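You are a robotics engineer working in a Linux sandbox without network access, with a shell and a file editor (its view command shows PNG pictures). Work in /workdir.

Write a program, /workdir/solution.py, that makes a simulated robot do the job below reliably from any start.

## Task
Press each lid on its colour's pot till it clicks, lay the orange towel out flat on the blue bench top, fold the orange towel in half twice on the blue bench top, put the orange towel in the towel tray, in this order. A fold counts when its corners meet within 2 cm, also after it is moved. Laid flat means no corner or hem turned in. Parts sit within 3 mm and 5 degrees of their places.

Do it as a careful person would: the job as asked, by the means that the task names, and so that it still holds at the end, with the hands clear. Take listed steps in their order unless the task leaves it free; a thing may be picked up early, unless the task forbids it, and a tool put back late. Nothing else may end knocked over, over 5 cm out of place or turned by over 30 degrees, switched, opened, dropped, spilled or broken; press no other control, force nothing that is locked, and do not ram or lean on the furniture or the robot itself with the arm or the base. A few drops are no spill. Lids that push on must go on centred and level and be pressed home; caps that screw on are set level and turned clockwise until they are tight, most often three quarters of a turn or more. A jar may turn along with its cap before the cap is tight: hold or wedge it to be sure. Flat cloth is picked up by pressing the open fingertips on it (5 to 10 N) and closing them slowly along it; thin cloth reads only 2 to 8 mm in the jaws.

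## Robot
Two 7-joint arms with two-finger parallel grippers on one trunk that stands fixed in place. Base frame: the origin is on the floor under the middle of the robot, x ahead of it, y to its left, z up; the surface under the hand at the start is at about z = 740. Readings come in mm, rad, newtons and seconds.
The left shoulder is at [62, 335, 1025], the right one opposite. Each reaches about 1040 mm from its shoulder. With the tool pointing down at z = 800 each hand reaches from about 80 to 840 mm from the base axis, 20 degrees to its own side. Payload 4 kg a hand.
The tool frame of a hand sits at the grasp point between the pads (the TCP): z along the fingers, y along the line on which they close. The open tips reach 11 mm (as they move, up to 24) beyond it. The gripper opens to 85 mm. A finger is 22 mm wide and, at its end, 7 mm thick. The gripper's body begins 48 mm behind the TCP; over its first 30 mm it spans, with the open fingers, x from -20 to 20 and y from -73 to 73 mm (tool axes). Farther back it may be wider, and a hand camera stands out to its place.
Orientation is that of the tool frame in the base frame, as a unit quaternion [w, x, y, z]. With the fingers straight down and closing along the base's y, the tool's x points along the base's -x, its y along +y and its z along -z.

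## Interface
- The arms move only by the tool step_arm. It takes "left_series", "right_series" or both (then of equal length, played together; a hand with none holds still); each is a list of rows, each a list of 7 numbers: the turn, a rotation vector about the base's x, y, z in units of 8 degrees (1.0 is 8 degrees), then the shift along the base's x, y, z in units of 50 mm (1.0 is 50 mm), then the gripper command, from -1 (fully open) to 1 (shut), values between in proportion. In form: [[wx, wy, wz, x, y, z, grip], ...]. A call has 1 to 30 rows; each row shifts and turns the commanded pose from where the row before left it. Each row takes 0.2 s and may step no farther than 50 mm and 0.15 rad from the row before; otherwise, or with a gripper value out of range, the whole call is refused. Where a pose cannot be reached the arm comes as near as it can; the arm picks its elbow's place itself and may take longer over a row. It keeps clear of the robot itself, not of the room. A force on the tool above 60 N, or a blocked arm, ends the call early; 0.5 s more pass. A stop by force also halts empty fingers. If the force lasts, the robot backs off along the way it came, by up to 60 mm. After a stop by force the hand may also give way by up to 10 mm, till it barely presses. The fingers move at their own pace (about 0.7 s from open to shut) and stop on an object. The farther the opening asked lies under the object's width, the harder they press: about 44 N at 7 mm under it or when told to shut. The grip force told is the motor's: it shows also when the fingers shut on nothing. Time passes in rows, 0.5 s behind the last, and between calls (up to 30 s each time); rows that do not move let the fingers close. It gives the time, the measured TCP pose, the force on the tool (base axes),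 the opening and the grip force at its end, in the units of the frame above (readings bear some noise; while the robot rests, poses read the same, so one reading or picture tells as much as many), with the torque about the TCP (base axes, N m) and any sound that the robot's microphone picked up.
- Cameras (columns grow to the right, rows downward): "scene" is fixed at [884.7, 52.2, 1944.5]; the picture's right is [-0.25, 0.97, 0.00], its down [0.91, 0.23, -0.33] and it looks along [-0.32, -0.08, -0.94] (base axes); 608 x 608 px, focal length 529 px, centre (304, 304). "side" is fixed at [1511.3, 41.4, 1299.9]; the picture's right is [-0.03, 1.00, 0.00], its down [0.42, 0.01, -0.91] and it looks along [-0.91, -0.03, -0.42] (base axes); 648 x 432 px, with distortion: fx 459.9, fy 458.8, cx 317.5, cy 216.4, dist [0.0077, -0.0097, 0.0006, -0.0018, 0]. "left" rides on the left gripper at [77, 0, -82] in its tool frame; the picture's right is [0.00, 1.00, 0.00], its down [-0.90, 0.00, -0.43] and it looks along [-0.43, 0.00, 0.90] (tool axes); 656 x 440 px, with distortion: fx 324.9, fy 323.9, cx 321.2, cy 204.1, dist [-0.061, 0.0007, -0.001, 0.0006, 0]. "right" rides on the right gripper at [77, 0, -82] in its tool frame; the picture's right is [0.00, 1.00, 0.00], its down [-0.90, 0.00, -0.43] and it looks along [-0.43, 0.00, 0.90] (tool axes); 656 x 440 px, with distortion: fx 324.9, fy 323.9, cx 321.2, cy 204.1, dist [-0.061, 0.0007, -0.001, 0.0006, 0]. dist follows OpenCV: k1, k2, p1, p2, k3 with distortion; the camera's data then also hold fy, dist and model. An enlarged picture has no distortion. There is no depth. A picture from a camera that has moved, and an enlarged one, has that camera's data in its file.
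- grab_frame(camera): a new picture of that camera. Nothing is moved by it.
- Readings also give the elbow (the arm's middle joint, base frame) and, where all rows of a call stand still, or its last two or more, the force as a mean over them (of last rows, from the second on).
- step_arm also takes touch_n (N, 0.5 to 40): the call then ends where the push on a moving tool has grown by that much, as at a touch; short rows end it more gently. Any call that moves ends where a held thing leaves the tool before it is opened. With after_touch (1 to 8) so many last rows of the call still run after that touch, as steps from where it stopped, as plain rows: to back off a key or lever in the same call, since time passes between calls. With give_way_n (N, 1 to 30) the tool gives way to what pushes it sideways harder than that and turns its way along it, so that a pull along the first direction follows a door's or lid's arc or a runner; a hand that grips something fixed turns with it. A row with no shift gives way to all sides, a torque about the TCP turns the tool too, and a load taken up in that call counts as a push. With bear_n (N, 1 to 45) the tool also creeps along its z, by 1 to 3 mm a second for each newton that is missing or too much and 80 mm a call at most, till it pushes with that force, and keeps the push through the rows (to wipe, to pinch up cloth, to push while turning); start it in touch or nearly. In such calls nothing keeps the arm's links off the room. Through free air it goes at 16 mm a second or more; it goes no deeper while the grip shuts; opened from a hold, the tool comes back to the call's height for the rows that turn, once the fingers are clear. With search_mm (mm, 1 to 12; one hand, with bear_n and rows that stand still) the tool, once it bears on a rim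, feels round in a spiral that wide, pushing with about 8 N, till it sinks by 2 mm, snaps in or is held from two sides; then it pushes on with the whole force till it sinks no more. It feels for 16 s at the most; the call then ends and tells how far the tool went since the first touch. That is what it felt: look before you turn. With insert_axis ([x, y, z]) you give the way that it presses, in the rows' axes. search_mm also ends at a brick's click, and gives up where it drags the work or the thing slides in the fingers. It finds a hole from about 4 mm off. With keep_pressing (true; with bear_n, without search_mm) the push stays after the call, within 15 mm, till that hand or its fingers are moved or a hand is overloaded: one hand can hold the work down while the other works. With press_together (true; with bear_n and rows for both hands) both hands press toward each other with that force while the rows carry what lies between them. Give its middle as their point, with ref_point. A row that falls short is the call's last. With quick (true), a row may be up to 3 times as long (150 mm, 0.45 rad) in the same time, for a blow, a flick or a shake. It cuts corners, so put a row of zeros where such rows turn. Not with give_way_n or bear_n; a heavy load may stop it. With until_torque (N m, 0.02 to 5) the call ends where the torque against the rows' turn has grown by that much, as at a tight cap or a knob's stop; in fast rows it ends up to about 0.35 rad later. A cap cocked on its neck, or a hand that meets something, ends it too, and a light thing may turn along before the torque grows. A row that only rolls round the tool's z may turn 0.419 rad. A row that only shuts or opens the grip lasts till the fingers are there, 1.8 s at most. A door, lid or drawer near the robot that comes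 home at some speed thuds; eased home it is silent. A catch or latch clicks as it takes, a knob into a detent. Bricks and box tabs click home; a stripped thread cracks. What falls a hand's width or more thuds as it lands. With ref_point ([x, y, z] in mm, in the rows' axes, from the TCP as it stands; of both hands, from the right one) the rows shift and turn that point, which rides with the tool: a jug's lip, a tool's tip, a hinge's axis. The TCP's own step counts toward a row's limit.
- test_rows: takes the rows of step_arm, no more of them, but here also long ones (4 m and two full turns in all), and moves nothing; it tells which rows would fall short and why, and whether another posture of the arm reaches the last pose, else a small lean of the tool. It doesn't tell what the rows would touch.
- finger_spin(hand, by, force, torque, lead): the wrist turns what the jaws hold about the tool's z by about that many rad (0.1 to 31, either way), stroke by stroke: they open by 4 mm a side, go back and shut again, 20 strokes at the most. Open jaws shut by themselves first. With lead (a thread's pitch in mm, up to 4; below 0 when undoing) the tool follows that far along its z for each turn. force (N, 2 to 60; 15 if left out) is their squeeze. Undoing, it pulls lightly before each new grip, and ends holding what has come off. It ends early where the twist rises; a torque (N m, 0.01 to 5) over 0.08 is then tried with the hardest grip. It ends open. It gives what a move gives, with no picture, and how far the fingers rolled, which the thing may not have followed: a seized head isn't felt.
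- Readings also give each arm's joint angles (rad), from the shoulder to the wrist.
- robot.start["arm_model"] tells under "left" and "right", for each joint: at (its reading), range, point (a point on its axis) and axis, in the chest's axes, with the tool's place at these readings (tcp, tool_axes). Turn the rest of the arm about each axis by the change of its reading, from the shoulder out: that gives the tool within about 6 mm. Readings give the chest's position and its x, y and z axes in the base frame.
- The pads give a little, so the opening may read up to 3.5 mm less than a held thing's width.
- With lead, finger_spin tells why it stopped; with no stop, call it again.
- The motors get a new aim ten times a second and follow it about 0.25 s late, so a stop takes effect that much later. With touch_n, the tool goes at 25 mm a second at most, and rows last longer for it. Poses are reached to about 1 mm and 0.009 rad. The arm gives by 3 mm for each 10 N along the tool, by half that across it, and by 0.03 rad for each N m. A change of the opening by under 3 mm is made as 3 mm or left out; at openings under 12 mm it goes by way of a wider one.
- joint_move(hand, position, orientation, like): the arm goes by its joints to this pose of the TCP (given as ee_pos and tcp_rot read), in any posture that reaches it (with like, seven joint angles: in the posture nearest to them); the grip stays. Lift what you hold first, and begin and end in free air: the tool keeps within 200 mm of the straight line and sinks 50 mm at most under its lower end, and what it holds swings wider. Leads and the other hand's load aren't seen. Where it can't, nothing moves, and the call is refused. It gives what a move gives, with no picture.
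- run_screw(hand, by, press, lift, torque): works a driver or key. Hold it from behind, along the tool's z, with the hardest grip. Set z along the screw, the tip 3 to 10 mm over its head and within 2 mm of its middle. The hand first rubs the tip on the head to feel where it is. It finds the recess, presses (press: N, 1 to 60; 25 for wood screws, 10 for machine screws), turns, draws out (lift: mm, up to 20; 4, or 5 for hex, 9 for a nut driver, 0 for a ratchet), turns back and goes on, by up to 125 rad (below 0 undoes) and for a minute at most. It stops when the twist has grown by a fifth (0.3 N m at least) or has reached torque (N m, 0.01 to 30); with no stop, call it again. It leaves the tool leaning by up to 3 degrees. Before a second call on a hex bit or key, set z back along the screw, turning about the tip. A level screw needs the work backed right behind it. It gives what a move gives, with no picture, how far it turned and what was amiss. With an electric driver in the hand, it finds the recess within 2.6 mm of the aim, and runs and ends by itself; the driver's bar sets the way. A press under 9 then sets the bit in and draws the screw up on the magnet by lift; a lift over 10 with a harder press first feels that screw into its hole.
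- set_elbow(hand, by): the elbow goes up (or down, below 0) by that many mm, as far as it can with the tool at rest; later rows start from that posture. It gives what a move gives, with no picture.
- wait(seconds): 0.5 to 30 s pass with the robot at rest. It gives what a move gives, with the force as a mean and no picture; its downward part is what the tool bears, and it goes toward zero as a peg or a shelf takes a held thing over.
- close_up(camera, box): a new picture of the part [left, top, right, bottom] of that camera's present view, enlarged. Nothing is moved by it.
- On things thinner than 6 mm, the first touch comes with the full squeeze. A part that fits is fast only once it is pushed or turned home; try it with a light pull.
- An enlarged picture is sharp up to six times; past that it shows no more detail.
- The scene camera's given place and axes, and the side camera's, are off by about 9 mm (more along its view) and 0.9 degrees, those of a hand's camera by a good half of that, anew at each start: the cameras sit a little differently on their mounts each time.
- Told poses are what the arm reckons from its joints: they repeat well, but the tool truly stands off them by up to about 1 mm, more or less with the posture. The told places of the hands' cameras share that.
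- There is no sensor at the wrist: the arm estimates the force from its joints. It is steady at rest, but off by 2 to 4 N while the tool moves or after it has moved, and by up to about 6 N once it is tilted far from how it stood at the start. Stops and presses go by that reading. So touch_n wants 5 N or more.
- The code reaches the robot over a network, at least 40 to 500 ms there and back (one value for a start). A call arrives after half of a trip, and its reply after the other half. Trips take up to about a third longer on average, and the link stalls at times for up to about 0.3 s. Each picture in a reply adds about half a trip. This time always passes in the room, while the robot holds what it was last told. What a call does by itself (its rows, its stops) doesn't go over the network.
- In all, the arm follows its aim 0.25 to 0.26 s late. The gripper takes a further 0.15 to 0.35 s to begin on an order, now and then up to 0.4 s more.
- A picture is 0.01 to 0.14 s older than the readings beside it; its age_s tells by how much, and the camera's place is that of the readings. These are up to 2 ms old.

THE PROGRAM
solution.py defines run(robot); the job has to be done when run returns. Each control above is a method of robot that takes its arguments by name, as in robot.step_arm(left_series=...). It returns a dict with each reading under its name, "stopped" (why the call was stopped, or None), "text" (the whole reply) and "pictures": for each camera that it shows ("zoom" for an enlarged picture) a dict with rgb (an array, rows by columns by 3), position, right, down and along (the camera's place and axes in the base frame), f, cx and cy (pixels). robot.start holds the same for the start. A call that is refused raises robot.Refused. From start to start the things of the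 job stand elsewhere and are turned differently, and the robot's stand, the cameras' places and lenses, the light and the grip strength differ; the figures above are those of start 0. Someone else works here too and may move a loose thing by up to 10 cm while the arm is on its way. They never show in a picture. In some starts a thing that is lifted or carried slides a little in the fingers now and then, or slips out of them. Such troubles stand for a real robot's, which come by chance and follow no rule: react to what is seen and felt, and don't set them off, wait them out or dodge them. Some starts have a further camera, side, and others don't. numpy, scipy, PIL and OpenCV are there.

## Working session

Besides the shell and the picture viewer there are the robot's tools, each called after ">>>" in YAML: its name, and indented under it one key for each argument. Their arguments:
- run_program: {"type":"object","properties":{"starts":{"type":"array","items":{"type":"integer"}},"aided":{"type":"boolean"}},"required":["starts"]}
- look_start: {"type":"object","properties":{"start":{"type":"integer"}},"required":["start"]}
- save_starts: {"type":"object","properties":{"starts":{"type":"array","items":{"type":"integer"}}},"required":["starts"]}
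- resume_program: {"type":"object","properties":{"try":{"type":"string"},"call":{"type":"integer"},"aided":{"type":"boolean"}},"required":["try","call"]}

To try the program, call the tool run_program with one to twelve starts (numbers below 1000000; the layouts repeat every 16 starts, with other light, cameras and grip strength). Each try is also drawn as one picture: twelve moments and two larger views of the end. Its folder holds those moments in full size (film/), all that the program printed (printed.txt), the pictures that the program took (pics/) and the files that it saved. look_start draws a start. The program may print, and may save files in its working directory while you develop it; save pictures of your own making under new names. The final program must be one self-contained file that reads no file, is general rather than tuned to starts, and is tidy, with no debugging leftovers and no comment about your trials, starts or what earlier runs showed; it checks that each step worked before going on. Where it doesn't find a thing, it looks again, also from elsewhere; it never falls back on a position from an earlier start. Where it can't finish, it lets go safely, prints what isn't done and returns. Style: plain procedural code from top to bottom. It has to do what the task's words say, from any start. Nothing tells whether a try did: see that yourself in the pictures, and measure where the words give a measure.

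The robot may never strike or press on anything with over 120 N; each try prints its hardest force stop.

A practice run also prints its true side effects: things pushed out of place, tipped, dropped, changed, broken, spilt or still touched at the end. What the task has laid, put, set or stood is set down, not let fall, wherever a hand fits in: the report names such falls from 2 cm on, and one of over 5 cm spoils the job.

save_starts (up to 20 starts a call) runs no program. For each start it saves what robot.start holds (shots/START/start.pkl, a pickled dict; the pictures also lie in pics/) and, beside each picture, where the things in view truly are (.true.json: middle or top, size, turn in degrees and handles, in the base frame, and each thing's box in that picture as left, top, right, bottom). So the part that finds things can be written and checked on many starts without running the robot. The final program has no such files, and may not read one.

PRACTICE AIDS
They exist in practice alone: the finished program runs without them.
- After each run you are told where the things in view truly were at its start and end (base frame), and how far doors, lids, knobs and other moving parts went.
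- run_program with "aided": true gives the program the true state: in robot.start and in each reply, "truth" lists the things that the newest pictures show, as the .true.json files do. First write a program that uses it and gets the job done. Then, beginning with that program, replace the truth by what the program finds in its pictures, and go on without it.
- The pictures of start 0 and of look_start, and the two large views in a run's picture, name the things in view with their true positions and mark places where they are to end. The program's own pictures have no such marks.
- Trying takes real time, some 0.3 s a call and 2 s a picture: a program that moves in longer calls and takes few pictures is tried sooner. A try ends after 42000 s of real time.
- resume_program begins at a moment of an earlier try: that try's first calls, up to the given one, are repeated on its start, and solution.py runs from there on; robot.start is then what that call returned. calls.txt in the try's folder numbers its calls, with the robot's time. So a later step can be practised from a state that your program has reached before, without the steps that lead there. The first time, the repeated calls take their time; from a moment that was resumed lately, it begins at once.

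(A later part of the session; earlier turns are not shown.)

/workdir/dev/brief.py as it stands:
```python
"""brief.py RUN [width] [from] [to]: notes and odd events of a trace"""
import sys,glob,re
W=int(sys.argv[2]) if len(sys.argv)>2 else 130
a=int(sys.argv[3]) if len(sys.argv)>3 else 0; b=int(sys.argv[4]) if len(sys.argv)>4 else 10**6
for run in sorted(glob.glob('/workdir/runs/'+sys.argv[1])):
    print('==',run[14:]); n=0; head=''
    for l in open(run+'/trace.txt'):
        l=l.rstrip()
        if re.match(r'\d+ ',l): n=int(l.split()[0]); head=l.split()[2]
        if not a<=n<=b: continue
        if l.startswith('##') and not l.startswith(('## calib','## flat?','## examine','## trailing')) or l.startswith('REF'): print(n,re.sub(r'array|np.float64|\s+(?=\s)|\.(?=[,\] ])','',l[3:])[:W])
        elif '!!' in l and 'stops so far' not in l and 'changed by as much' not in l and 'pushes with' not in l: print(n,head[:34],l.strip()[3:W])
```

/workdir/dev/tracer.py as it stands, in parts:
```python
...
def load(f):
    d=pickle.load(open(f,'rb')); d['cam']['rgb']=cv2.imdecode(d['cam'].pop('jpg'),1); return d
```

>>> run_program:
  starts: [32,33,34,35,36,37,38,40,42,45,46,47]
  aided: true

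```text
start 32: the program ran to its end; ended at 634 s after 355 calls; force stops 0; side effects: none; picture: runs/028_start32/film.png
truly, at the start (base frame, mm): red pot lid middle [600.0, -494.0, 746.0], turned -144.0 degrees; yellow pot lid middle [489.0, -548.0, 746.0], turned -126.0 degrees; green pot lid middle [332.0, -488.0, 746.0], turned 11.0 degrees; purple pot lid middle [434.0, -651.0, 746.0], turned 5.0 degrees; orange towel middle [563.0, -28.0, 757.0], its own corners [[536.0, -58.0, 741.0], [634.0, -135.0, 743.0], [642.0, -43.0, 741.0], [527.0, 131.0, 741.0]], 31% lying open; blue bench top top [680.0, -100.0, 740.0], turned -90.0 degrees; tray top [636.0, 304.0, 744.0], turned -97.0 degrees; towel tray middle [636.0, 304.0, 757.0], turned -97.0 degrees
truly, at the end (base frame, mm): red pot lid middle [406.0, -400.0, 783.0], turned -138.0 degrees; yellow pot lid middle [482.0, -400.0, 783.0], turned -108.0 degrees; green pot lid middle [558.0, -400.0, 783.0], turned 28.0 degrees; purple pot lid middle [634.0, -400.0, 783.0], turned 40.0 degrees; orange towel middle [639.0, 301.0, 748.0], its own corners [[750.0, 357.0, 745.0], [669.0, 299.0, 750.0], [739.0, 377.0, 747.0], [743.0, 375.0, 745.0]], 27% lying open; blue bench top top [680.0, -100.0, 740.0], turned -90.0 degrees; tray top [636.0, 304.0, 744.0], turned -97.0 degrees; towel tray middle [636.0, 304.0, 757.0], turned -97.0 degrees
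The lids are on, and the towel lies folded in the tray.

start 33: the program ran to its end; ended at 281 s after 174 calls; force stops 0; side effects: none; picture: runs/028_start33/film.png
truly, at the start (base frame, mm): red pot lid middle [498.0, -451.0, 746.0], turned -143.0 degrees; yellow pot lid middle [761.0, -437.0, 746.0], turned 164.0 degrees; green pot lid middle [372.0, -310.0, 746.0], turned 126.0 degrees; purple pot lid middle [460.0, -354.0, 746.0], turned -104.0 degrees; orange towel middle [543.0, 25.0, 758.0], its own corners [[528.0, -24.0, 741.0], [603.0, -65.0, 762.0], [643.0, 60.0, 741.0], [446.0, 154.0, 741.0]], 26% lying open; blue bench top top [680.0, 50.0, 740.0], turned -90.0 degrees; tray top [537.0, 434.0, 744.0], turned -109.0 degrees
truly, at the end (base frame, mm): red pot lid middle [406.0, -250.0, 783.0], turned -115.0 degrees; yellow pot lid middle [482.0, -250.0, 783.0], turned -174.0 degrees; green pot lid middle [372.0, -310.0, 746.0], turned 126.0 degrees; purple pot lid middle [460.0, -354.0, 746.0], turned -104.0 degrees; orange towel middle [543.0, 25.0, 758.0], its own corners [[528.0, -24.0, 741.0], [603.0, -65.0, 762.0], [643.0, 60.0, 741.0], [446.0, 154.0, 741.0]], 26% lying open; blue bench top top [680.0, 50.0, 740.0], turned -90.0 degrees; tray top [537.0, 434.0, 744.0], turned -109.0 degrees; towel tray middle [537.0, 434.0, 757.0], turned -109.0 degrees
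Not done: the green lid was not found

start 34: the program ran to its end; ended at 666 s after 368 calls; force stops 0; side effects: none; picture: runs/028_start34/film.png
truly, at the start (base frame, mm): red pot lid middle [431.0, -436.0, 746.0], turned 5.0 degrees; yellow pot lid middle [819.0, -179.0, 746.0], turned 13.0 degrees; green pot lid middle [610.0, -366.0, 746.0], turned -86.0 degrees; purple pot lid middle [599.0, -488.0, 746.0], turned 81.0 degrees; orange towel middle [607.0, 52.0, 758.0], its own corners [[592.0, 24.0, 741.0], [704.0, -25.0, 754.0], [681.0, 62.0, 744.0], [508.0, 205.0, 741.0]], 30% lying open; blue bench top top [680.0, 50.0, 740.0], turned -90.0 degrees; tray top [600.0, 435.0, 744.0], turned -78.0 degrees; towel tray middle [600.0, 435.0, 757.0], turned -78.0 degrees
truly, at the end (base frame, mm): red pot lid middle [406.0, -250.0, 783.0], turned 34.0 degrees; yellow pot lid middle [482.0, -250.0, 783.0], turned 15.0 degrees; green pot lid middle [558.0, -250.0, 783.0], turned -72.0 degrees; purple pot lid middle [634.0, -250.0, 783.0], turned 104.0 degrees; orange towel middle [485.0, 47.0, 758.0], its own corners [[498.0, 6.0, 741.0], [424.0, -11.0, 747.0], [470.0, 2.0, 741.0], [505.0, 10.0, 741.0]], 19% lying open; blue bench top top [680.0, 50.0, 740.0], turned -90.0 degrees; tray top [600.0, 435.0, 744.0], turned -78.0 degrees; towel tray middle [600.0, 435.0, 757.0], turned -78.0 degrees
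Not done: the towel was not laid out flat

start 35: the program ran to its end; ended at 630 s after 320 calls; force stops 0; side effects: none; picture: runs/028_start35/film.png
truly, at the start (base frame, mm): red pot lid middle [631.0, -178.0, 746.0], turned 45.0 degrees; yellow pot lid middle [507.0, -486.0, 746.0], turned -10.0 degrees; green pot lid middle [360.0, -393.0, 746.0], turned 75.0 degrees; purple pot lid middle [351.0, -485.0, 746.0], turned -122.0 degrees; orange towel middle [548.0, 20.0, 758.0], its own corners [[542.0, 2.0, 741.0], [555.0, -84.0, 748.0], [647.0, -23.0, 767.0], [589.0, 148.0, 741.0]], 25% lying open; blue bench top top [580.0, 50.0, 740.0], turned -90.0 degrees; tray top [439.0, 381.0, 744.0], turned -79.0 degrees; towel tray middle [439.0, 381.0, 757.0], turned -79.0 degrees
truly, at the end (base frame, mm): red pot lid middle [306.0, -250.0, 783.0], turned 49.0 degrees; yellow pot lid middle [382.0, -250.0, 783.0], turned 23.0 degrees; green pot lid middle [458.0, -250.0, 783.0], turned 98.0 degrees; purple pot lid middle [534.0, -250.0, 783.0], turned -84.0 degrees; orange towel middle [524.0, 13.0, 741.0], its own corners [[308.0, -128.0, 741.0], [309.0, 157.0, 741.0], [739.0, 159.0, 742.0], [738.0, -125.0, 756.0]], 98% lying open; blue bench top top [580.0, 50.0, 740.0], turned -90.0 degrees; tray top [439.0, 381.0, 744.0], turned -79.0 degrees; towel tray middle [439.0, 381.0, 757.0], turned -79.0 degrees
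Not done: the towel was not folded and put in the tray

start 36: the program ran to its end; ended at 298 s after 223 calls; force stops 0; side effects: none; picture: runs/028_start36/film.png
truly, at the start (base frame, mm): red pot lid middle [694.0, -304.0, 746.0], turned -39.0 degrees; yellow pot lid middle [335.0, -465.0, 746.0], turned -63.0 degrees; green pot lid middle [338.0, -373.0, 746.0], turned -167.0 degrees; purple pot lid middle [452.0, -411.0, 746.0], turned 47.0 degrees; orange towel middle [583.0, -15.0, 757.0], its own corners [[570.0, -38.0, 741.0], [593.0, -122.0, 756.0], [676.0, -27.0, 741.0], [590.0, 126.0, 741.0]], 28% lying open; blue bench top top [630.0, 0.0, 740.0], turned -90.0 degrees; tray top [594.0, 427.0, 744.0], turned -110.0 degrees; towel tray middle [594.0, 427.0, 757.0], turned -110.0 degrees
truly, at the end (base frame, mm): red pot lid middle [356.0, -300.0, 783.0], turned -35.0 degrees; yellow pot lid middle [432.0, -300.0, 783.0], turned -32.0 degrees; green pot lid middle [508.0, -300.0, 783.0], turned -154.0 degrees; purple pot lid middle [540.0, -309.0, 775.0], turned 84.0 degrees; orange towel middle [583.0, -15.0, 757.0], its own corners [[570.0, -38.0, 741.0], [593.0, -122.0, 756.0], [676.0, -27.0, 741.0], [590.0, 126.0, 741.0]], 28% lying open; blue bench top top [630.0, 0.0, 740.0], turned -90.0 degrees; tray top [594.0, 427.0, 744.0], turned -110.0 degrees; towel tray middle [594.0, 427.0, 757.0], turned -110.0 degrees
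Not done: the purple lid was not found

start 37: the program ran to its end; ended at 698 s after 340 calls; force stops 0; side effects: none; picture: runs/028_start37/film.png
truly, at the start (base frame, mm): red pot lid middle [565.0, -431.0, 746.0], turned -174.0 degrees; yellow pot lid middle [342.0, -514.0, 746.0], turned -98.0 degrees; green pot lid middle [631.0, -531.0, 746.0], turned -125.0 degrees; purple pot lid middle [439.0, -500.0, 746.0], turned -137.0 degrees; orange towel middle [502.0, -14.0, 757.0], its own corners [[492.0, -43.0, 741.0], [533.0, -120.0, 751.0], [621.0, -6.0, 741.0], [462.0, 133.0, 741.0]], 28% lying open; blue bench top top [630.0, -50.0, 740.0], turned -90.0 degrees; tray top [523.0, 333.0, 744.0], turned -70.0 degrees; towel tray middle [523.0, 333.0, 757.0], turned -70.0 degrees
truly, at the end (base frame, mm): red pot lid middle [356.0, -350.0, 783.0], turned -156.0 degrees; yellow pot lid middle [432.0, -350.0, 783.0], turned -75.0 degrees; green pot lid middle [508.0, -350.0, 783.0], turned -110.0 degrees; purple pot lid middle [584.0, -350.0, 783.0], turned -118.0 degrees; orange towel middle [583.0, -43.0, 756.0], its own corners [[404.0, -100.0, 744.0], [580.0, -119.0, 743.0], [624.0, -8.0, 757.0], [693.0, -83.0, 741.0]], 27% lying open; blue bench top top [630.0, -50.0, 740.0], turned -90.0 degrees; tray top [523.0, 333.0, 744.0], turned -70.0 degrees; towel tray middle [523.0, 333.0, 757.0], turned -70.0 degrees
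Not done: the towel was not laid out flat

start 38: the program ran to its end; ended at 241 s after 143 calls; force stops 0; side effects: cu lid red on the floor; picture: runs/028_start38/film.png
truly, at the start (base frame, mm): red pot lid middle [733.0, -423.0, 746.0], turned -67.0 degrees; yellow pot lid middle [546.0, -400.0, 746.0], turned -9.0 degrees; green pot lid middle [559.0, -503.0, 746.0], turned 49.0 degrees; purple pot lid middle [451.0, -428.0, 746.0], turned -126.0 degrees; orange towel middle [578.0, -1.0, 758.0], its own corners [[554.0, -37.0, 741.0], [601.0, -111.0, 757.0], [671.0, 5.0, 741.0], [549.0, 113.0, 741.0]], 24% lying open; blue bench top top [630.0, 0.0, 740.0], turned -90.0 degrees; tray top [552.0, 352.0, 744.0], turned -79.0 degrees; towel tray middle [552.0, 352.0, 757.0], turned -79.0 degrees
truly, at the end (base frame, mm): red pot lid middle [714.0, -100.0, 6.0], turned -121.0 degrees; yellow pot lid middle [546.0, -400.0, 746.0], turned -9.0 degrees; green pot lid middle [559.0, -503.0, 746.0], turned 49.0 degrees; purple pot lid middle [451.0, -428.0, 746.0], turned -126.0 degrees; orange towel middle [578.0, -1.0, 758.0], its own corners [[554.0, -37.0, 741.0], [601.0, -111.0, 757.0], [671.0, 5.0, 741.0], [549.0, 113.0, 741.0]], 24% lying open; blue bench top top [630.0, 0.0, 740.0], turned -90.0 degrees; tray top [552.0, 352.0, 744.0], turned -79.0 degrees; towel tray middle [552.0, 352.0, 757.0], turned -79.0 degrees
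Not done: the red lid was not found

start 40: the program ran to its end; ended at 686 s after 334 calls; force stops 0; side effects: none; picture: runs/028_start40/film.png
truly, at the start (base frame, mm): red pot lid middle [741.0, -435.0, 746.0], turned 127.0 degrees; yellow pot lid middle [644.0, -541.0, 746.0], turned 89.0 degrees; green pot lid middle [291.0, -541.0, 746.0], turned 87.0 degrees; purple pot lid middle [446.0, -523.0, 746.0], turned 172.0 degrees; orange towel middle [520.0, -45.0, 757.0], its own corners [[506.0, -64.0, 741.0], [517.0, -148.0, 755.0], [611.0, -63.0, 741.0], [531.0, 110.0, 741.0]], 26% lying open; blue bench top top [580.0, -100.0, 740.0], turned -90.0 degrees; tray top [529.0, 254.0, 744.0], turned -66.0 degrees; towel tray middle [529.0, 254.0, 757.0], turned -66.0 degrees
truly, at the end (base frame, mm): red pot lid middle [306.0, -400.0, 783.0], turned 118.0 degrees; yellow pot lid middle [382.0, -400.0, 783.0], turned 95.0 degrees; green pot lid middle [458.0, -400.0, 783.0], turned 120.0 degrees; purple pot lid middle [534.0, -400.0, 783.0], turned -169.0 degrees; orange towel middle [423.0, -97.0, 751.0], its own corners [[558.0, -168.0, 742.0], [515.0, -158.0, 741.0], [436.0, -131.0, 741.0], [407.0, -211.0, 741.0]], 32% lying open; blue bench top top [580.0, -100.0, 740.0], turned -90.0 degrees; tray top [529.0, 254.0, 744.0], turned -66.0 degrees; towel tray middle [529.0, 254.0, 757.0], turned -66.0 degrees
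Not done: the towel was not folded and put in the tray

start 42: the program ran to its end; ended at 670 s after 348 calls; force stops 0; side effects: none; picture: runs/028_start42/film.png
truly, at the start (base frame, mm): red pot lid middle [668.0, -519.0, 746.0], turned -130.0 degrees; yellow pot lid middle [880.0, -292.0, 746.0], turned 36.0 degrees; green pot lid middle [554.0, -595.0, 746.0], turned -128.0 degrees; purple pot lid middle [539.0, -485.0, 746.0], turned 51.0 degrees; orange towel middle [585.0, -89.0, 757.0], its own corners [[602.0, -108.0, 741.0], [659.0, -170.0, 758.0], [666.0, -44.0, 741.0], [489.0, 5.0, 741.0]], 28% lying open; blue bench top top [730.0, -50.0, 740.0], turned -90.0 degrees; tray top [673.0, 253.0, 744.0], turned -90.0 degrees; towel tray middle [673.0, 253.0, 757.0], turned -90.0 degrees
truly, at the end (base frame, mm): red pot lid middle [456.0, -350.0, 783.0], turned -116.0 degrees; yellow pot lid middle [532.0, -350.0, 783.0], turned 31.0 degrees; green pot lid middle [608.0, -350.0, 783.0], turned -101.0 degrees; purple pot lid middle [684.0, -350.0, 783.0], turned 68.0 degrees; orange towel middle [502.0, -88.0, 730.0], its own corners [[709.0, -233.0, 744.0], [702.0, 52.0, 770.0], [371.0, 55.0, 648.0], [374.0, -235.0, 649.0]], 79% lying open; blue bench top top [730.0, -50.0, 740.0], turned -90.0 degrees; tray top [673.0, 253.0, 744.0], turned -90.0 degrees
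Not done: the towel was not laid out flat

start 45: the program ran to its end; ended at 720 s after 342 calls; force stops 0; side effects: none; picture: runs/028_start45/film.png
truly, at the start (base frame, mm): red pot lid middle [519.0, -576.0, 746.0], turned -148.0 degrees; yellow pot lid middle [845.0, -486.0, 746.0], turned 39.0 degrees; green pot lid middle [459.0, -674.0, 746.0], turned 31.0 degrees; purple pot lid middle [602.0, -605.0, 746.0], turned -131.0 degrees; orange towel middle [627.0, -103.0, 758.0], its own corners [[620.0, -126.0, 741.0], [646.0, -210.0, 767.0], [718.0, -147.0, 741.0], [619.0, 33.0, 741.0]], 27% lying open; blue bench top top [730.0, -150.0, 740.0], turned -90.0 degrees; tray top [572.0, 151.0, 744.0], turned -86.0 degrees; towel tray middle [572.0, 151.0, 757.0], turned -86.0 degrees
truly, at the end (base frame, mm): red pot lid middle [456.0, -450.0, 783.0], turned -137.0 degrees; yellow pot lid middle [532.0, -450.0, 783.0], turned 36.0 degrees; green pot lid middle [608.0, -450.0, 783.0], turned 59.0 degrees; purple pot lid middle [684.0, -450.0, 783.0], turned -116.0 degrees; orange towel middle [656.0, -232.0, 753.0], its own corners [[716.0, -125.0, 741.0], [819.0, -300.0, 741.0], [668.0, -208.0, 745.0], [522.0, -186.0, 743.0]], 34% lying open; blue bench top top [730.0, -150.0, 740.0], turned -90.0 degrees; tray top [572.0, 151.0, 744.0], turned -86.0 degrees
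Not done: the towel was not laid out flat

start 46: the program ran to its end; ended at 787 s after 413 calls; force stops 0; side effects: none; picture: runs/028_start46/film.png
truly, at the start (base frame, mm): red pot lid middle [565.0, -521.0, 746.0], turned -173.0 degrees; yellow pot lid middle [398.0, -493.0, 746.0], turned -15.0 degrees; green pot lid middle [355.0, -614.0, 746.0], turned 155.0 degrees; purple pot lid middle [645.0, -571.0, 746.0], turned 146.0 degrees; orange towel middle [525.0, -91.0, 759.0], its own corners [[505.0, -131.0, 741.0], [623.0, -162.0, 741.0], [588.0, -89.0, 741.0], [483.0, 75.0, 741.0]], 29% lying open; blue bench top top [630.0, -100.0, 740.0], turned -90.0 degrees; tray top [574.0, 279.0, 744.0], turned -103.0 degrees; towel tray middle [574.0, 279.0, 757.0], turned -103.0 degrees
truly, at the end (base frame, mm): red pot lid middle [356.0, -400.0, 783.0], turned -165.0 degrees; yellow pot lid middle [432.0, -400.0, 783.0], turned 0.0 degrees; green pot lid middle [508.0, -400.0, 783.0], turned -163.0 degrees; purple pot lid middle [584.0, -400.0, 783.0], turned 162.0 degrees; orange towel middle [575.0, -112.0, 754.0], its own corners [[658.0, -104.0, 741.0], [546.0, -83.0, 741.0], [421.0, -162.0, 758.0], [572.0, -132.0, 748.0]], 24% lying open; blue bench top top [630.0, -100.0, 740.0], turned -90.0 degrees; tray top [574.0, 279.0, 744.0], turned -103.0 degrees; towel tray middle [574.0, 279.0, 757.0], turned -103.0 degrees
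Not done: the towel was not laid out flat

start 47: the program ran to its end; ended at 718 s after 336 calls; force stops 0; side effects: none; picture: runs/028_start47/film.png
truly, at the start (base frame, mm): red pot lid middle [550.0, -444.0, 746.0], turned 176.0 degrees; yellow pot lid middle [780.0, -360.0, 746.0], turned -9.0 degrees; green pot lid middle [621.0, -565.0, 746.0], turned 50.0 degrees; purple pot lid middle [449.0, -507.0, 746.0], turned -26.0 degrees; orange towel middle [552.0, -63.0, 760.0], its own corners [[544.0, -91.0, 741.0], [605.0, -151.0, 746.0], [630.0, -51.0, 741.0], [457.0, 72.0, 741.0]], 28% lying open; blue bench top top [680.0, -50.0, 740.0], turned -90.0 degrees; tray top [598.0, 358.0, 744.0], turned -63.0 degrees; towel tray middle [598.0, 358.0, 757.0], turned -63.0 degrees
truly, at the end (base frame, mm): red pot lid middle [406.0, -350.0, 783.0], turned -174.0 degrees; yellow pot lid middle [482.0, -350.0, 783.0], turned -9.0 degrees; green pot lid middle [558.0, -350.0, 783.0], turned 70.0 degrees; purple pot lid middle [634.0, -350.0, 783.0], turned -4.0 degrees; orange towel middle [438.0, -83.0, 726.0], its own corners [[655.0, 42.0, 741.0], [623.0, -248.0, 741.0], [310.0, -207.0, 615.0], [316.0, 81.0, 647.0]], 76% lying open; blue bench top top [680.0, -50.0, 740.0], turned -90.0 degrees; tray top [598.0, 358.0, 744.0], turned -63.0 degrees; towel tray middle [598.0, 358.0, 757.0], turned -63.0 degrees
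Not done: the towel was not laid out flat
```

```bash
cd /workdir; python3 dev/brief.py '028_start3[368]' 170 | cut -c1-175
```

```text
== 028_start33
68 lid red [ 496.7 -451.7] [ 496.7 -451.7 763.7 0 -0 165 64 ]
76 pot red [ 406 -251.5] [ 405.10638289 -250.82169662]
88 press_down<press_lid_home<cap_pot heard: snap
92 lid yellow [ 759.8 -438.3] [ 7.587e+02 -4.382e+02 7.643e+02 3.000e+00 -4.000e-01 1.716e+02
100 pot yellow [ 481.6 -251.2] [ 481.29605807 -250.80822693]
115 press_down<press_lid_home<cap_pot heard: snap
168 travel<look<find_lid right hand out of reach, approached as far as the arm can: row 6 (row 6: joint 1, 6 at its end (1 is at the shoulder); short by 38.0 mm and 0.017 rad)
== 028_start36
59 lid red [ 693.2 -303.7] [ 693.2 -303.7 763.7 0 0 182.8 64 ]
67 pot red [ 357 -299.9] [ 356.91717658 -299.6673223 ]
79 press_down<press_lid_home<cap_pot heard: snap
83 lid yellow [ 335.3 -464.2] [ 335.3 -464.2 763.7 0 -0 154.7 64 ]
91 pot yellow [ 433.1 -300.1] [ 432.66052634 -299.68575168]
106 press_down<press_lid_home<cap_pot heard: snap
113 lid green [ 339.7 -373.5] [ 339.7 -373.5 763.7 0 -0 112.1 64 ]
121 pot green [ 509.2 -299.8] [ 508.71867413 -299.25429463]
137 press_down<press_lid_home<cap_pot heard: snap
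141 lid purple [ 451.6 -410.5] [ 451.6 -410.5 763.7 0 -0 159 64 ]
149 pot purple [ 585.2 -299.7] [ 584.80593315 -299.37029772]
== 028_start38
62 lid red [ 730.3 -423 ] [ 730.3 -423 763.7 0 -0 172.5 64 ]
70 pot red [ 355 -299.2] [ 354.48509787 -299.68989516]
78 set_lid_on<cap_pot<cap_pots heard: thud
```

```bash
cd /workdir; for r in runs/028*; do echo $r $(grep -h "real=" $r/trace.txt | tail -1 | grep -o " t=.*"); done; ls -la --time-style=full-iso runs/028_start*/trace.txt | awk '{print $7,$9}'; sed -n '/^62 /,/^80 /p' runs/028_start38/trace.txt | cut -c1-170; sed -n '/^141 /,/^160 /p' runs/028_start36/trace.txt | cut -c1-170
```

```text
runs/028_start32 t=633.8 real=8098
runs/028_start33 t=280.7 real=1010
runs/028_start34 t=665.7 real=8154
runs/028_start35 t=629.3 real=7237
runs/028_start36 t=298.1 real=1142
runs/028_start37 t=697.5 real=9910
runs/028_start38 t=240.4 real=887
runs/028_start40 t=685.9 real=8482
runs/028_start42 t=669.6 real=7472
runs/028_start45 t=719.7 real=10724
runs/028_start46 t=787.0 real=11431
runs/028_start47 t=718.0 real=8587
22:32:20.582166609 runs/028_start32/trace.txt
20:35:37.384481252 runs/028_start33/trace.txt
22:33:17.859099245 runs/028_start34/trace.txt
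22:18:00.692109362 runs/028_start35/trace.txt
20:37:47.134833749 runs/028_start36/trace.txt
23:03:54.054662829 runs/028_start37/trace.txt
20:32:09.427160297 runs/028_start38/trace.txt
22:38:46.107791589 runs/028_start40/trace.txt
22:23:18.427625783 runs/028_start42/trace.txt
23:17:29.324855575 runs/028_start45/trace.txt
23:29:17.510537424 runs/028_start46/trace.txt
22:40:30.360440485 runs/028_start47/trace.txt
62 grab snap<pick_lid<cap_pot<cap_pots camer=right
## lid red [ 730.3 -423. ] [ 730.3 -423.   763.7    0.    -0.   172.5   64. ]
63 step travel<pick_lid<cap_pot right=3 t=119.4 real=414
     r [730.1, -422.6, 786.7] F=[1.1, 0.2, -0.3] w=64.3 g=0.0 q=[0.0, 1.2, 0.6, 0.8, -0.5, 1.3, 0.2]
64 step snap<pick_lid<cap_pot right=1 t=120.5 real=419
     r [729.9, -422.8, 787.2] F=[1.0, 0.2, 0.3] w=64.3 g=0.1 q=[0.0, 1.2, 0.6, 0.8, -0.5, 1.3, 0.2]
65 grab snap<pick_lid<cap_pot<cap_pots camer=right
66 step pick_lid<cap_pot<cap_pots right=5 touch=7 t=122.8 real=427
     r [730.5, -422.8, 764.3] F=[0.2, 0.3, -2.5] w=64.3 g=0.0 q=[0.0, 1.2, 0.5, 0.8, -0.5, 1.2, 0.2]
67 step set_opening<pick_lid<cap_pot right=1 t=124.7 real=436
     r [730.6, -423.2, 764.0] F=[0.1, -0.2, -1.8] w=48.8 g=38.8 q=[0.0, 1.2, 0.5, 0.8, -0.5, 1.2, 0.2]
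68 step set_lid_on<cap_pot<cap_pots right=17 t=128.9 real=458
     r [310.1, -303.7, 823.7] F=[-0.1, -0.1, -0.6] w=48.8 g=39.0 q=[0.5, 0.3, 0.5, 2.4, -0.4, 0.4, 0.5]
     red pot lid ([313.0, -303.0, 806.0], 0)
69 step snap<set_lid_on<cap_pot right=1 t=130.0 real=464
     r [310.4, -304.0, 823.5] F=[-0.4, 0.0, -0.8] w=48.8 g=38.0 q=[0.5, 0.3, 0.5, 2.4, -0.4, 0.4, 0.5]
     red pot lid ([313.0, -304.0, 806.0], 0)
70 grab snap<set_lid_on<cap_pot<cap_pots camer=right
## pot red [ 355.  -299.2] [ 354.48509787 -299.68989516]
71 step set_lid_on<cap_pot<cap_pots right=4 t=132.1 real=475
     r [355.1, -299.6, 813.1] F=[-0.3, 0.0, -0.9] w=48.8 g=38.5 q=[0.5, 0.4, 0.5, 2.3, -0.5, 0.5, 0.5]
     red pot lid ([358.0, -299.0, 795.0], 0)
72 step set_lid_on<cap_pot<cap_pots right=8 touch=6 t=133.8 real=484
     r [355.5, -299.4, 809.8] F=[0.5, 0.0, -0.8] w=48.8 g=38.4 q=[0.5, 0.4, 0.5, 2.3, -0.5, 0.5, 0.5]
     !! stopped in row 4 (right hand): the force on the tool changed by as much as was asked; the commanded pose now lies on the row's line, as far along as the tool got
     red pot lid ([358.0, -299.0, 792.0], 0)
73 step press_down<set_lid_on<cap_pot right=2 t=135.0 real=490
     r [355.7, -299.3, 809.7] F=[-0.3, 0.2, 4.2] w=48.8 g=38.7 q=[0.5, 0.4, 0.5, 2.3, -0.5, 0.5, 0.5]
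74 step press_down<set_lid_on<cap_pot right=2 t=136.2 real=499
     r [356.3, -299.2, 808.6] F=[0.7, 0.8, 9.0] w=48.8 g=39.0 q=[0.5, 0.5, 0.5, 2.3, -0.5, 0.5, 0.5]
     red pot lid ([359.0, -299.0, 791.0], 5)
75 step press_down<set_lid_on<cap_pot right=2 t=137.4 real=506
     r [356.4, -299.8, 806.4] F=[0.9, -0.4, 8.1] w=48.8 g=39.0 q=[0.5, 0.5, 0.5, 2.3, -0.5, 0.4, 0.5]
     red pot lid ([359.0, -299.0, 789.0], 11)
76 step press_down<set_lid_on<cap_pot right=2 t=138.6 real=512
     r [355.1, -300.1, 804.7] F=[-1.8, -1.6, 10.7] w=48.8 g=38.6 q=[0.4, 0.5, 0.5, 2.3, -0.5, 0.4, 0.6]
     red pot lid ([358.0, -300.0, 787.0], 11)
77 step set_opening<set_lid_on<cap_pot right=1 t=141.2 real=525
     r [355.3, -300.3, 805.4] F=[-0.2, -1.0, 0.8] w=63.6 g=0.1 q=[0.4, 0.5, 0.5, 2.3, -0.5, 0.4, 0.6]
     red pot lid ([218.0, -288.0, 499.0], 48)
78 step set_lid_on<cap_pot<cap_pots right=1 t=143.0 real=532
     r [355.6, -299.3, 845.0] F=[-0.5, -0.8, -1.4] w=63.6 g=0.1 q=[0.6, 0.4, 0.6, 2.3, -0.4, 0.6, 0.4]
     !! heard: thud
     red pot lid ([714.0, -101.0, 6.0], 179)
79 step travel<press_lid_home<cap_pot right=1 t=144.5 real=538
     r [354.9, -298.8, 844.7] F=[-0.8, 0.6, -0.7] w=0.0 g=30.0 q=[0.6, 0.4, 0.6, 2.3, -0.4, 0.6, 0.4]
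     red pot lid ([714.0, -100.0, 6.0], 180)
80 step set_opening<press_lid_home<cap_pot right=1 t=145.5 real=542
141 grab snap<pick_lid<cap_pot<cap_pots camer=right
## lid purple [ 451.6 -410.5] [ 451.6 -410.5  763.7    0.    -0.   159.    64. ]
142 step travel<pick_lid<cap_pot right=4 t=200.4 real=780
     r [451.8, -410.6, 787.3] F=[0.4, -0.5, 1.2] w=64.5 g=0.1 q=[0.2, 0.7, 0.6, 2.0, -0.6, 0.6, 0.4]
143 step snap<pick_lid<cap_pot right=1 t=201.2 real=782
     r [451.9, -410.5, 787.7] F=[0.0, -0.4, 1.3] w=64.5 g=0.1 q=[0.2, 0.7, 0.6, 2.0, -0.6, 0.6, 0.4]
144 grab snap<pick_lid<cap_pot<cap_pots camer=right
145 step pick_lid<cap_pot<cap_pots right=5 touch=7 t=202.9 real=790
     r [451.3, -410.5, 763.5] F=[0.6, 0.6, 2.4] w=64.5 g=0.1 q=[0.2, 0.7, 0.6, 2.0, -0.7, 0.6, 0.5]
146 step set_opening<pick_lid<cap_pot right=1 t=204.8 real=797
     r [451.1, -410.5, 763.6] F=[0.7, 0.7, 2.5] w=48.8 g=40.8 q=[0.2, 0.7, 0.6, 2.0, -0.7, 0.6, 0.5]
147 step set_lid_on<cap_pot<cap_pots right=7 t=207.6 real=811
     r [540.2, -296.0, 823.9] F=[-0.6, 1.5, 0.0] w=48.8 g=40.9 q=[0.4, 0.7, 0.6, 1.7, -0.5, 0.9, 0.3]
     purple pot lid ([541.0, -297.0, 806.0], 0)
148 step snap<set_lid_on<cap_pot right=1 t=209.1 real=818
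     r [540.7, -294.9, 823.8] F=[0.1, -0.3, 0.2] w=48.8 g=40.4 q=[0.4, 0.7, 0.6, 1.7, -0.5, 0.9, 0.2]
     purple pot lid ([541.0, -295.0, 806.0], 0)
149 grab snap<set_lid_on<cap_pot<cap_pots camer=right
## pot purple [ 585.2 -299.7] [ 584.80593315 -299.37029772]
150 step set_lid_on<cap_pot<cap_pots right=4 t=210.7 real=827
     r [585.3, -300.4, 812.5] F=[-0.6, 0.8, 1.6] w=48.8 g=40.6 q=[0.4, 0.8, 0.6, 1.5, -0.5, 0.9, 0.3]
     purple pot lid ([586.0, -301.0, 795.0], 0)
151 step set_lid_on<cap_pot<cap_pots right=8 touch=6 t=212.1 real=835
     r [585.8, -299.4, 809.4] F=[0.7, 0.2, 2.8] w=48.8 g=40.2 q=[0.4, 0.8, 0.6, 1.5, -0.5, 0.9, 0.3]
     !! stopped in row 4 (right hand): the force on the tool changed by as much as was asked; the commanded pose now lies on the row's line, as far along as the tool got
     purple pot lid ([586.0, -300.0, 792.0], 1)
152 step press_down<set_lid_on<cap_pot right=2 t=213.1 real=841
     r [585.9, -299.5, 809.4] F=[0.0, 0.0, 6.1] w=48.8 g=40.4 q=[0.4, 0.8, 0.6, 1.5, -0.5, 0.9, 0.3]
153 step press_down<set_lid_on<cap_pot right=2 t=214.1 real=846
     r [586.0, -299.5, 809.4] F=[-0.2, -0.5, 10.8] w=48.8 g=40.7 q=[0.4, 0.8, 0.6, 1.5, -0.5, 0.9, 0.3]
     purple pot lid ([587.0, -300.0, 792.0], 1)
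154 step set_opening<set_lid_on<cap_pot right=1 t=215.7 real=852
     r [585.9, -299.7, 809.3] F=[0.8, 0.3, 2.4] w=64.0 g=0.0 q=[0.4, 0.8, 0.6, 1.5, -0.5, 0.9, 0.3]
     purple pot lid ([540.0, -309.0, 775.0], 101)
155 step set_lid_on<cap_pot<cap_pots right=1 t=216.4 real=855
     r [584.7, -298.6, 849.7] F=[0.6, -1.0, -0.4] w=63.5 g=0.1 q=[0.4, 0.8, 0.6, 1.5, -0.5, 1.0, 0.2]
156 step travel<press_lid_home<cap_pot right=2 t=218.0 real=858
     r [585.6, -300.8, 844.9] F=[0.4, -0.8, 0.8] w=0.0 g=32.3 q=[0.4, 0.8, 0.6, 1.5, -0.4, 1.0, 0.4]
157 step set_opening<press_lid_home<cap_pot right=1 t=218.8 real=860
     r [585.6, -300.8, 844.9] F=[0.4, -0.7, 0.8] w=0.0 g=32.7 q=[0.4, 0.8, 0.6, 1.5, -0.4, 1.0, 0.4]
158 step press_lid_home<cap_pot<cap_pots right=2 t=219.8 real=863
     r [585.0, -300.0, 822.5] F=[0.2, 0.8, 2.4] w=0.0 g=32.6 q=[0.4, 0.8, 0.5, 1.5, -0.5, 0.9, 0.4]
159 step press_lid_home<cap_pot<cap_pots right=4 touch=6 t=221.2 real=868
     r [585.3, -299.5, 812.3] F=[0.2, 0.0, 1.7] w=0.0 g=32.5 q=[0.4, 0.8, 0.5, 1.5, -0.5, 0.9, 0.4]
160 step press_down<press_lid_home<cap_pot right=2 t=222.2 real=871
```

```bash
cd /workdir; cat > dev/lidstat.py <<'EOF'
import sys,glob,re,json,numpy as np
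for run in sorted(glob.glob('/workdir/runs/'+sys.argv[1])):
    n=int(run.split('start')[1]); T={}
    for f in sorted(glob.glob(f'/workdir/shots/{n%16}/pics/*.true.json')): T.update({t['name']:t for t in json.load(open(f))['things']})
    b=T['blue bench top']['top']; pots={c:np.array([b[0]-350+76*(i+1),b[1]-300]) for i,c in enumerate(['red','yellow','green','purple'])}
    cur={}; col=None; out=''; who=''; F=None
    def flush():
        global out
        if out: print(n,col[:3],out)
        out=''
    for l in open(run+'/trace.txt'):
        m=re.match(r'\s+(\w+) pot lid \((\[.*\]), (\d+)\)',l)
        if m: cur[m[1]]=(np.array(eval(m[2])),int(m[3])); continue
        m=re.match(r'\s+r (\[.*?\]) F=(\[.*?\])',l)
        if m: F=eval(m[2]); P=eval(m[1]); continue
        if 'heard' in l: out+=' '+l.split('heard:')[1].strip().upper()
        if l.startswith('## lid'):
            flush(); col=l.split()[2]; e=np.array(re.search(r'\[([^\]]*)\]',l)[1].split(),float); out=f'lidErr {np.round(e-cur[col][0][:2],1)}'
        if l.startswith('## pot'):
            e=np.array(re.search(r'\[([^\]]*)\]',l)[1].split(),float); out+=f' potErr {np.round(e-pots[col],1)}'
        if re.match(r'\d+ ',l):
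            if col and ('set_lid_on' in who and ('touch' in who or 'set_opening' in who or 'press_down' in who)):
                c,t=cur[col]; out+=f" {'T' if 'touch' in who else 'O' if 'set_op' in who else 'p'}({c[0]-pots[col][0]:.0f},{c[1]-pots[col][1]:.0f},{c[2]-780:.0f},{t}|{F[2]:.0f})"
            who=l
        if l.startswith('## tray'): break
    flush()
EOF
python3 dev/lidstat.py '028*' | sed 's/  */ /g'
```

```text
32 red lidErr [-1.6 2.4] potErr [-0.6 1. ] T(2,-1,12,0|2) p(2,-1,12,0|7) p(2,-2,10,6|7) p(0,0,6,6|5) p(1,0,5,2|8) p(1,0,4,0|13) O(0,0,5,0|2) SNAP
32 yel lidErr [-1.5 1.4] potErr [-0.5 0.9] T(1,0,11,2|0) p(1,0,11,2|3) p(1,0,6,3|1) p(1,0,5,3|4) p(1,0,4,3|6) p(1,0,4,3|10) O(0,0,5,0|-0) SNAP
32 gre lidErr [-2.9 1.5] potErr [-0.5 1.1] T(3,1,12,1|1) p(3,1,12,1|4) p(3,0,12,1|10) O(3,-1,8,14|1) SNAP
32 pur lidErr [-2.3 1.5] potErr [-0.4 1.1] T(2,1,12,0|1) p(3,1,12,0|4) p(3,1,12,0|9) p(3,1,11,2|11) O(0,0,5,0|1) SNAP
33 red lidErr [-1.3 -0.7] potErr [ 0. -1.5] T(1,-2,12,0|0) p(1,-2,12,0|5) p(2,-2,12,1|12) O(0,0,5,0|-0) SNAP
33 yel lidErr [-1.2 -1.3] potErr [-0.4 -1.2] T(1,-2,12,3|-0) p(2,-2,12,2|4) p(2,-1,12,2|8) p(3,-1,11,5|12) O(0,0,5,0|0) SNAP
34 red lidErr [-3.4 1.7] potErr [-1.6 0.9] T(1,2,12,1|1) p(2,2,12,1|5) p(2,2,11,2|8) p(3,1,8,12|9) p(2,1,8,12|12) O(0,0,5,0|0) SNAP
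34 yel lidErr [-2.2 0.6]
34 yel lidErr [-2.7 1. ] potErr [-1.3 1.1] T(0,1,5,3|6) p(1,0,4,3|9) p(1,0,4,3|14) O(0,0,5,0|2) SNAP
34 gre lidErr [-2.6 1.5] potErr [-1.5 1.4] T(1,1,12,3|-0) p(1,0,10,3|2) p(1,1,7,3|-0) p(1,0,5,3|2) p(1,0,5,2|6) p(1,0,4,2|10) O(0,0,5,0|0) SNAP
34 pur lidErr [-2.6 2. ] potErr [-1.6 1.5] T(1,1,12,1|1) p(2,1,12,1|3) p(2,1,12,1|8) p(3,2,11,5|9) p(3,1,8,12|10) O(2,1,8,11|1) SNAP
35 red lidErr [-0.6 -1.4] potErr [ 0.4 -1.3] T(1,-1,11,0|-0) p(0,-1,9,0|1) p(0,-1,6,1|1) p(0,-1,5,0|4) p(0,-1,4,0|12) O(0,0,5,0|2) SNAP
35 yel lidErr [-0.1 -1.9] potErr [ 0.7 -1.3] T(1,-1,11,0|1) p(1,-1,11,1|6) p(0,-1,7,0|2) p(0,-1,5,0|3) p(0,-1,5,0|8) p(0,0,4,0|14) O(0,0,5,0|0) SNAP
35 gre lidErr [-0.5 -1.5] potErr [ 0.9 -1.3] T(0,0,5,1|2) p(0,0,5,0|6) p(0,0,4,0|12) O(0,0,5,0|1) SNAP
35 pur lidErr [-0.3 -2.1] potErr [ 0.9 -1.4] T(0,-1,11,0|-0) p(0,-1,11,0|3) p(0,-1,6,0|0) p(0,-1,5,0|2) p(0,-1,5,0|6) p(0,-1,4,0|10) O(0,0,5,0|-0) SNAP
36 red lidErr [-0.8 0.3] potErr [1. 0.1] T(1,0,11,3|2) p(2,0,11,3|7) p(2,0,10,5|10) O(0,0,5,0|2) SNAP
36 yel lidErr [0.3 0.8] potErr [ 1.1 -0.1] T(1,-1,11,1|2) p(1,-1,9,1|1) p(1,-1,7,1|3) p(1,0,5,1|4) p(1,0,4,1|9) O(0,0,5,0|2) SNAP
36 gre lidErr [ 1.7 -0.5] potErr [1.2 0.2] T(1,0,11,0|2) p(1,0,9,0|0) p(0,0,7,0|3) p(0,0,5,0|3) p(1,0,4,0|9) p(1,0,4,0|12) O(0,0,5,0|2) SNAP
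36 pur lidErr [-0.4 0.5] potErr [1.2 0.3] T(2,0,12,1|3) p(2,0,12,1|6) p(3,0,12,1|11) O(-44,-9,-5,101|2)
37 red lidErr [-1.6 2.9] potErr [-0.4 1.4] T(3,-1,12,0|-1) p(3,-1,12,0|4) p(3,-1,11,2|11) O(0,0,5,0|-2) SNAP
37 yel lidErr [-1.9 2.4]
37 yel lidErr [-1.7 1.8] potErr [-0.4 1.6] T(3,1,12,0|2) p(3,1,12,0|6) p(3,0,11,3|11) O(0,0,5,0|1) SNAP
37 gre lidErr [-2.1 2.6] potErr [-0.6 1.9] T(3,2,12,1|-0) p(3,2,12,0|3) p(3,2,12,1|10) O(4,2,8,16|0) SNAP
37 pur lidErr [-2.2 1.6] potErr [-0.8 2.2] T(2,2,12,0|-0) p(3,2,12,0|3) p(3,2,12,0|8) p(3,2,12,1|11) O(0,0,5,0|-2) SNAP
38 red lidErr [-2.7 0. ] potErr [-1. 0.8] T(2,1,12,0|-1) p(2,1,12,0|4) p(3,1,11,5|9) p(3,1,9,11|8) p(2,0,7,11|11) O(-138,12,-281,48|1) THUD
40 red lidErr [-0.5 0.7] potErr [0.7 0.6] T(2,0,12,0|0) p(2,0,12,0|7) p(2,0,11,3|12) O(0,0,5,0|0) SNAP
40 yel lidErr [0. 0.2] potErr [0.7 0.6] T(1,1,12,0|-1) p(2,1,12,0|4) p(2,1,11,2|11) O(0,0,5,0|-2) SNAP
40 gre lidErr [1. 0.4] potErr [0.7 0.5] T(0,0,5,0|1) p(1,0,5,0|6) p(1,0,4,0|12) O(0,0,5,0|0) SNAP
40 pur lidErr [-0.3 1. ] potErr [0.6 0.4] T(1,0,11,1|0) p(1,0,9,1|-0) p(0,0,6,1|1) p(1,0,5,1|3) p(1,0,5,1|8) p(1,0,5,1|12) O(0,0,5,0|0) SNAP
42 red lidErr [-3. -0.3] potErr [-1.8 -0.8] T(1,0,11,1|1) p(1,0,11,1|4) p(0,0,6,1|0) p(1,0,5,1|2) p(1,0,5,1|6) p(1,0,4,1|11) O(0,0,5,0|0) SNAP
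42 yel lidErr [-2.1 -2. ] potErr [-1.7 -0.8] T(0,0,5,0|1) p(0,0,5,0|4) p(1,0,4,0|10) O(0,0,5,0|0) SNAP
42 gre lidErr [-3.3 -0.5] potErr [-1.8 -0.6] T(1,0,11,0|-2) p(1,0,11,0|2) p(0,0,6,0|-2) p(1,0,5,0|1) p(1,0,5,0|4) p(1,0,4,0|8) p(1,0,4,0|12) O(0,0,5,0|-2) SNAP
42 pur lidErr [-4. -1.2] potErr [-2. -0.6] T(1,0,11,1|-1) p(1,0,11,1|2) p(1,0,7,1|-0) p(1,0,5,1|1) p(1,0,5,1|4) p(1,0,4,1|7) p(1,0,4,1|12) O(0,0,5,0|0) SNAP
45 red lidErr [-2. -1.] potErr [-0.3 -1. ] T(1,-1,11,0|3) p(0,-1,9,0|2) p(0,0,6,0|3) p(0,-1,5,0|5) p(0,-1,4,0|10) O(0,0,5,0|3) SNAP
45 yel lidErr [-0.9 -1.6] potErr [-0.2 -1.1] T(0,-1,12,0|4) p(0,-1,9,0|0) p(0,-1,8,0|3) p(0,-1,5,0|1) p(0,-1,5,0|5) p(0,-1,5,0|9) p(0,-1,4,0|13) O(0,0,5,0|1) SNAP
45 gre lidErr [-0.3 -1.6] potErr [-0.1 -1.2] T(0,0,5,0|3) p(0,-1,5,0|5) p(0,-1,4,0|10) O(0,0,5,0|2) SNAP
45 pur lidErr [-1.3 -1. ] potErr [-0.3 -1.4] T(1,-1,12,1|3) p(1,-1,12,0|6) p(1,-1,11,0|9) O(0,0,5,0|4) SNAP
46 red lidErr [-0.1 0.3] potErr [0.9 0.2] T(1,0,11,0|-0) p(1,0,9,0|0) p(1,0,7,0|1) p(0,0,5,0|1) p(1,0,4,0|10) O(0,0,5,0|1) SNAP
46 yel lidErr [0.7 0.4] potErr [ 1.1 -0.3] T(1,0,11,0|0) p(1,0,11,0|5) p(0,0,6,0|-1) p(0,0,5,0|2) p(1,0,5,0|8) p(1,0,4,0|13) O(0,0,5,0|-0) SNAP
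46 gre lidErr [0.5 0.3] potErr [ 1.3 -0.3] T(1,0,10,2|0) p(1,0,10,3|4) p(0,0,6,3|0) p(1,0,5,3|5) p(1,0,5,3|9) O(0,0,5,0|1) SNAP
46 pur lidErr [0.5 0. ] potErr [ 1.5 -0.5] T(1,0,11,4|1) p(1,0,8,4|1) p(0,0,6,4|0) p(1,0,6,4|4) p(1,0,5,3|7) p(1,0,4,2|10) O(0,0,5,0|1) SNAP
47 red lidErr [-0.6 -1.3] potErr [-0.3 -1.3] T(0,-1,5,0|1) p(0,0,5,0|6) p(0,0,4,0|14) O(0,0,5,0|1) SNAP
47 yel lidErr [-1.6 -1.7] potErr [-0.2 -1.3] T(1,-1,11,2|1) p(1,-1,11,1|5) p(1,-1,9,7|6) p(0,0,6,6|7) p(0,0,5,1|8) p(1,0,4,0|14) O(0,0,5,0|2) SNAP
47 gre lidErr [-1.5 -0.1] potErr [-0.4 -1.1] T(0,0,5,1|3) p(0,0,5,1|6) p(1,0,4,1|11) O(0,0,5,0|2) SNAP
47 pur lidErr [-1.7 -0.1] potErr [-0.7 -0.9] T(0,0,5,0|2) p(1,0,5,0|5) p(1,0,4,0|10) O(0,0,5,0|1) SNAP
```

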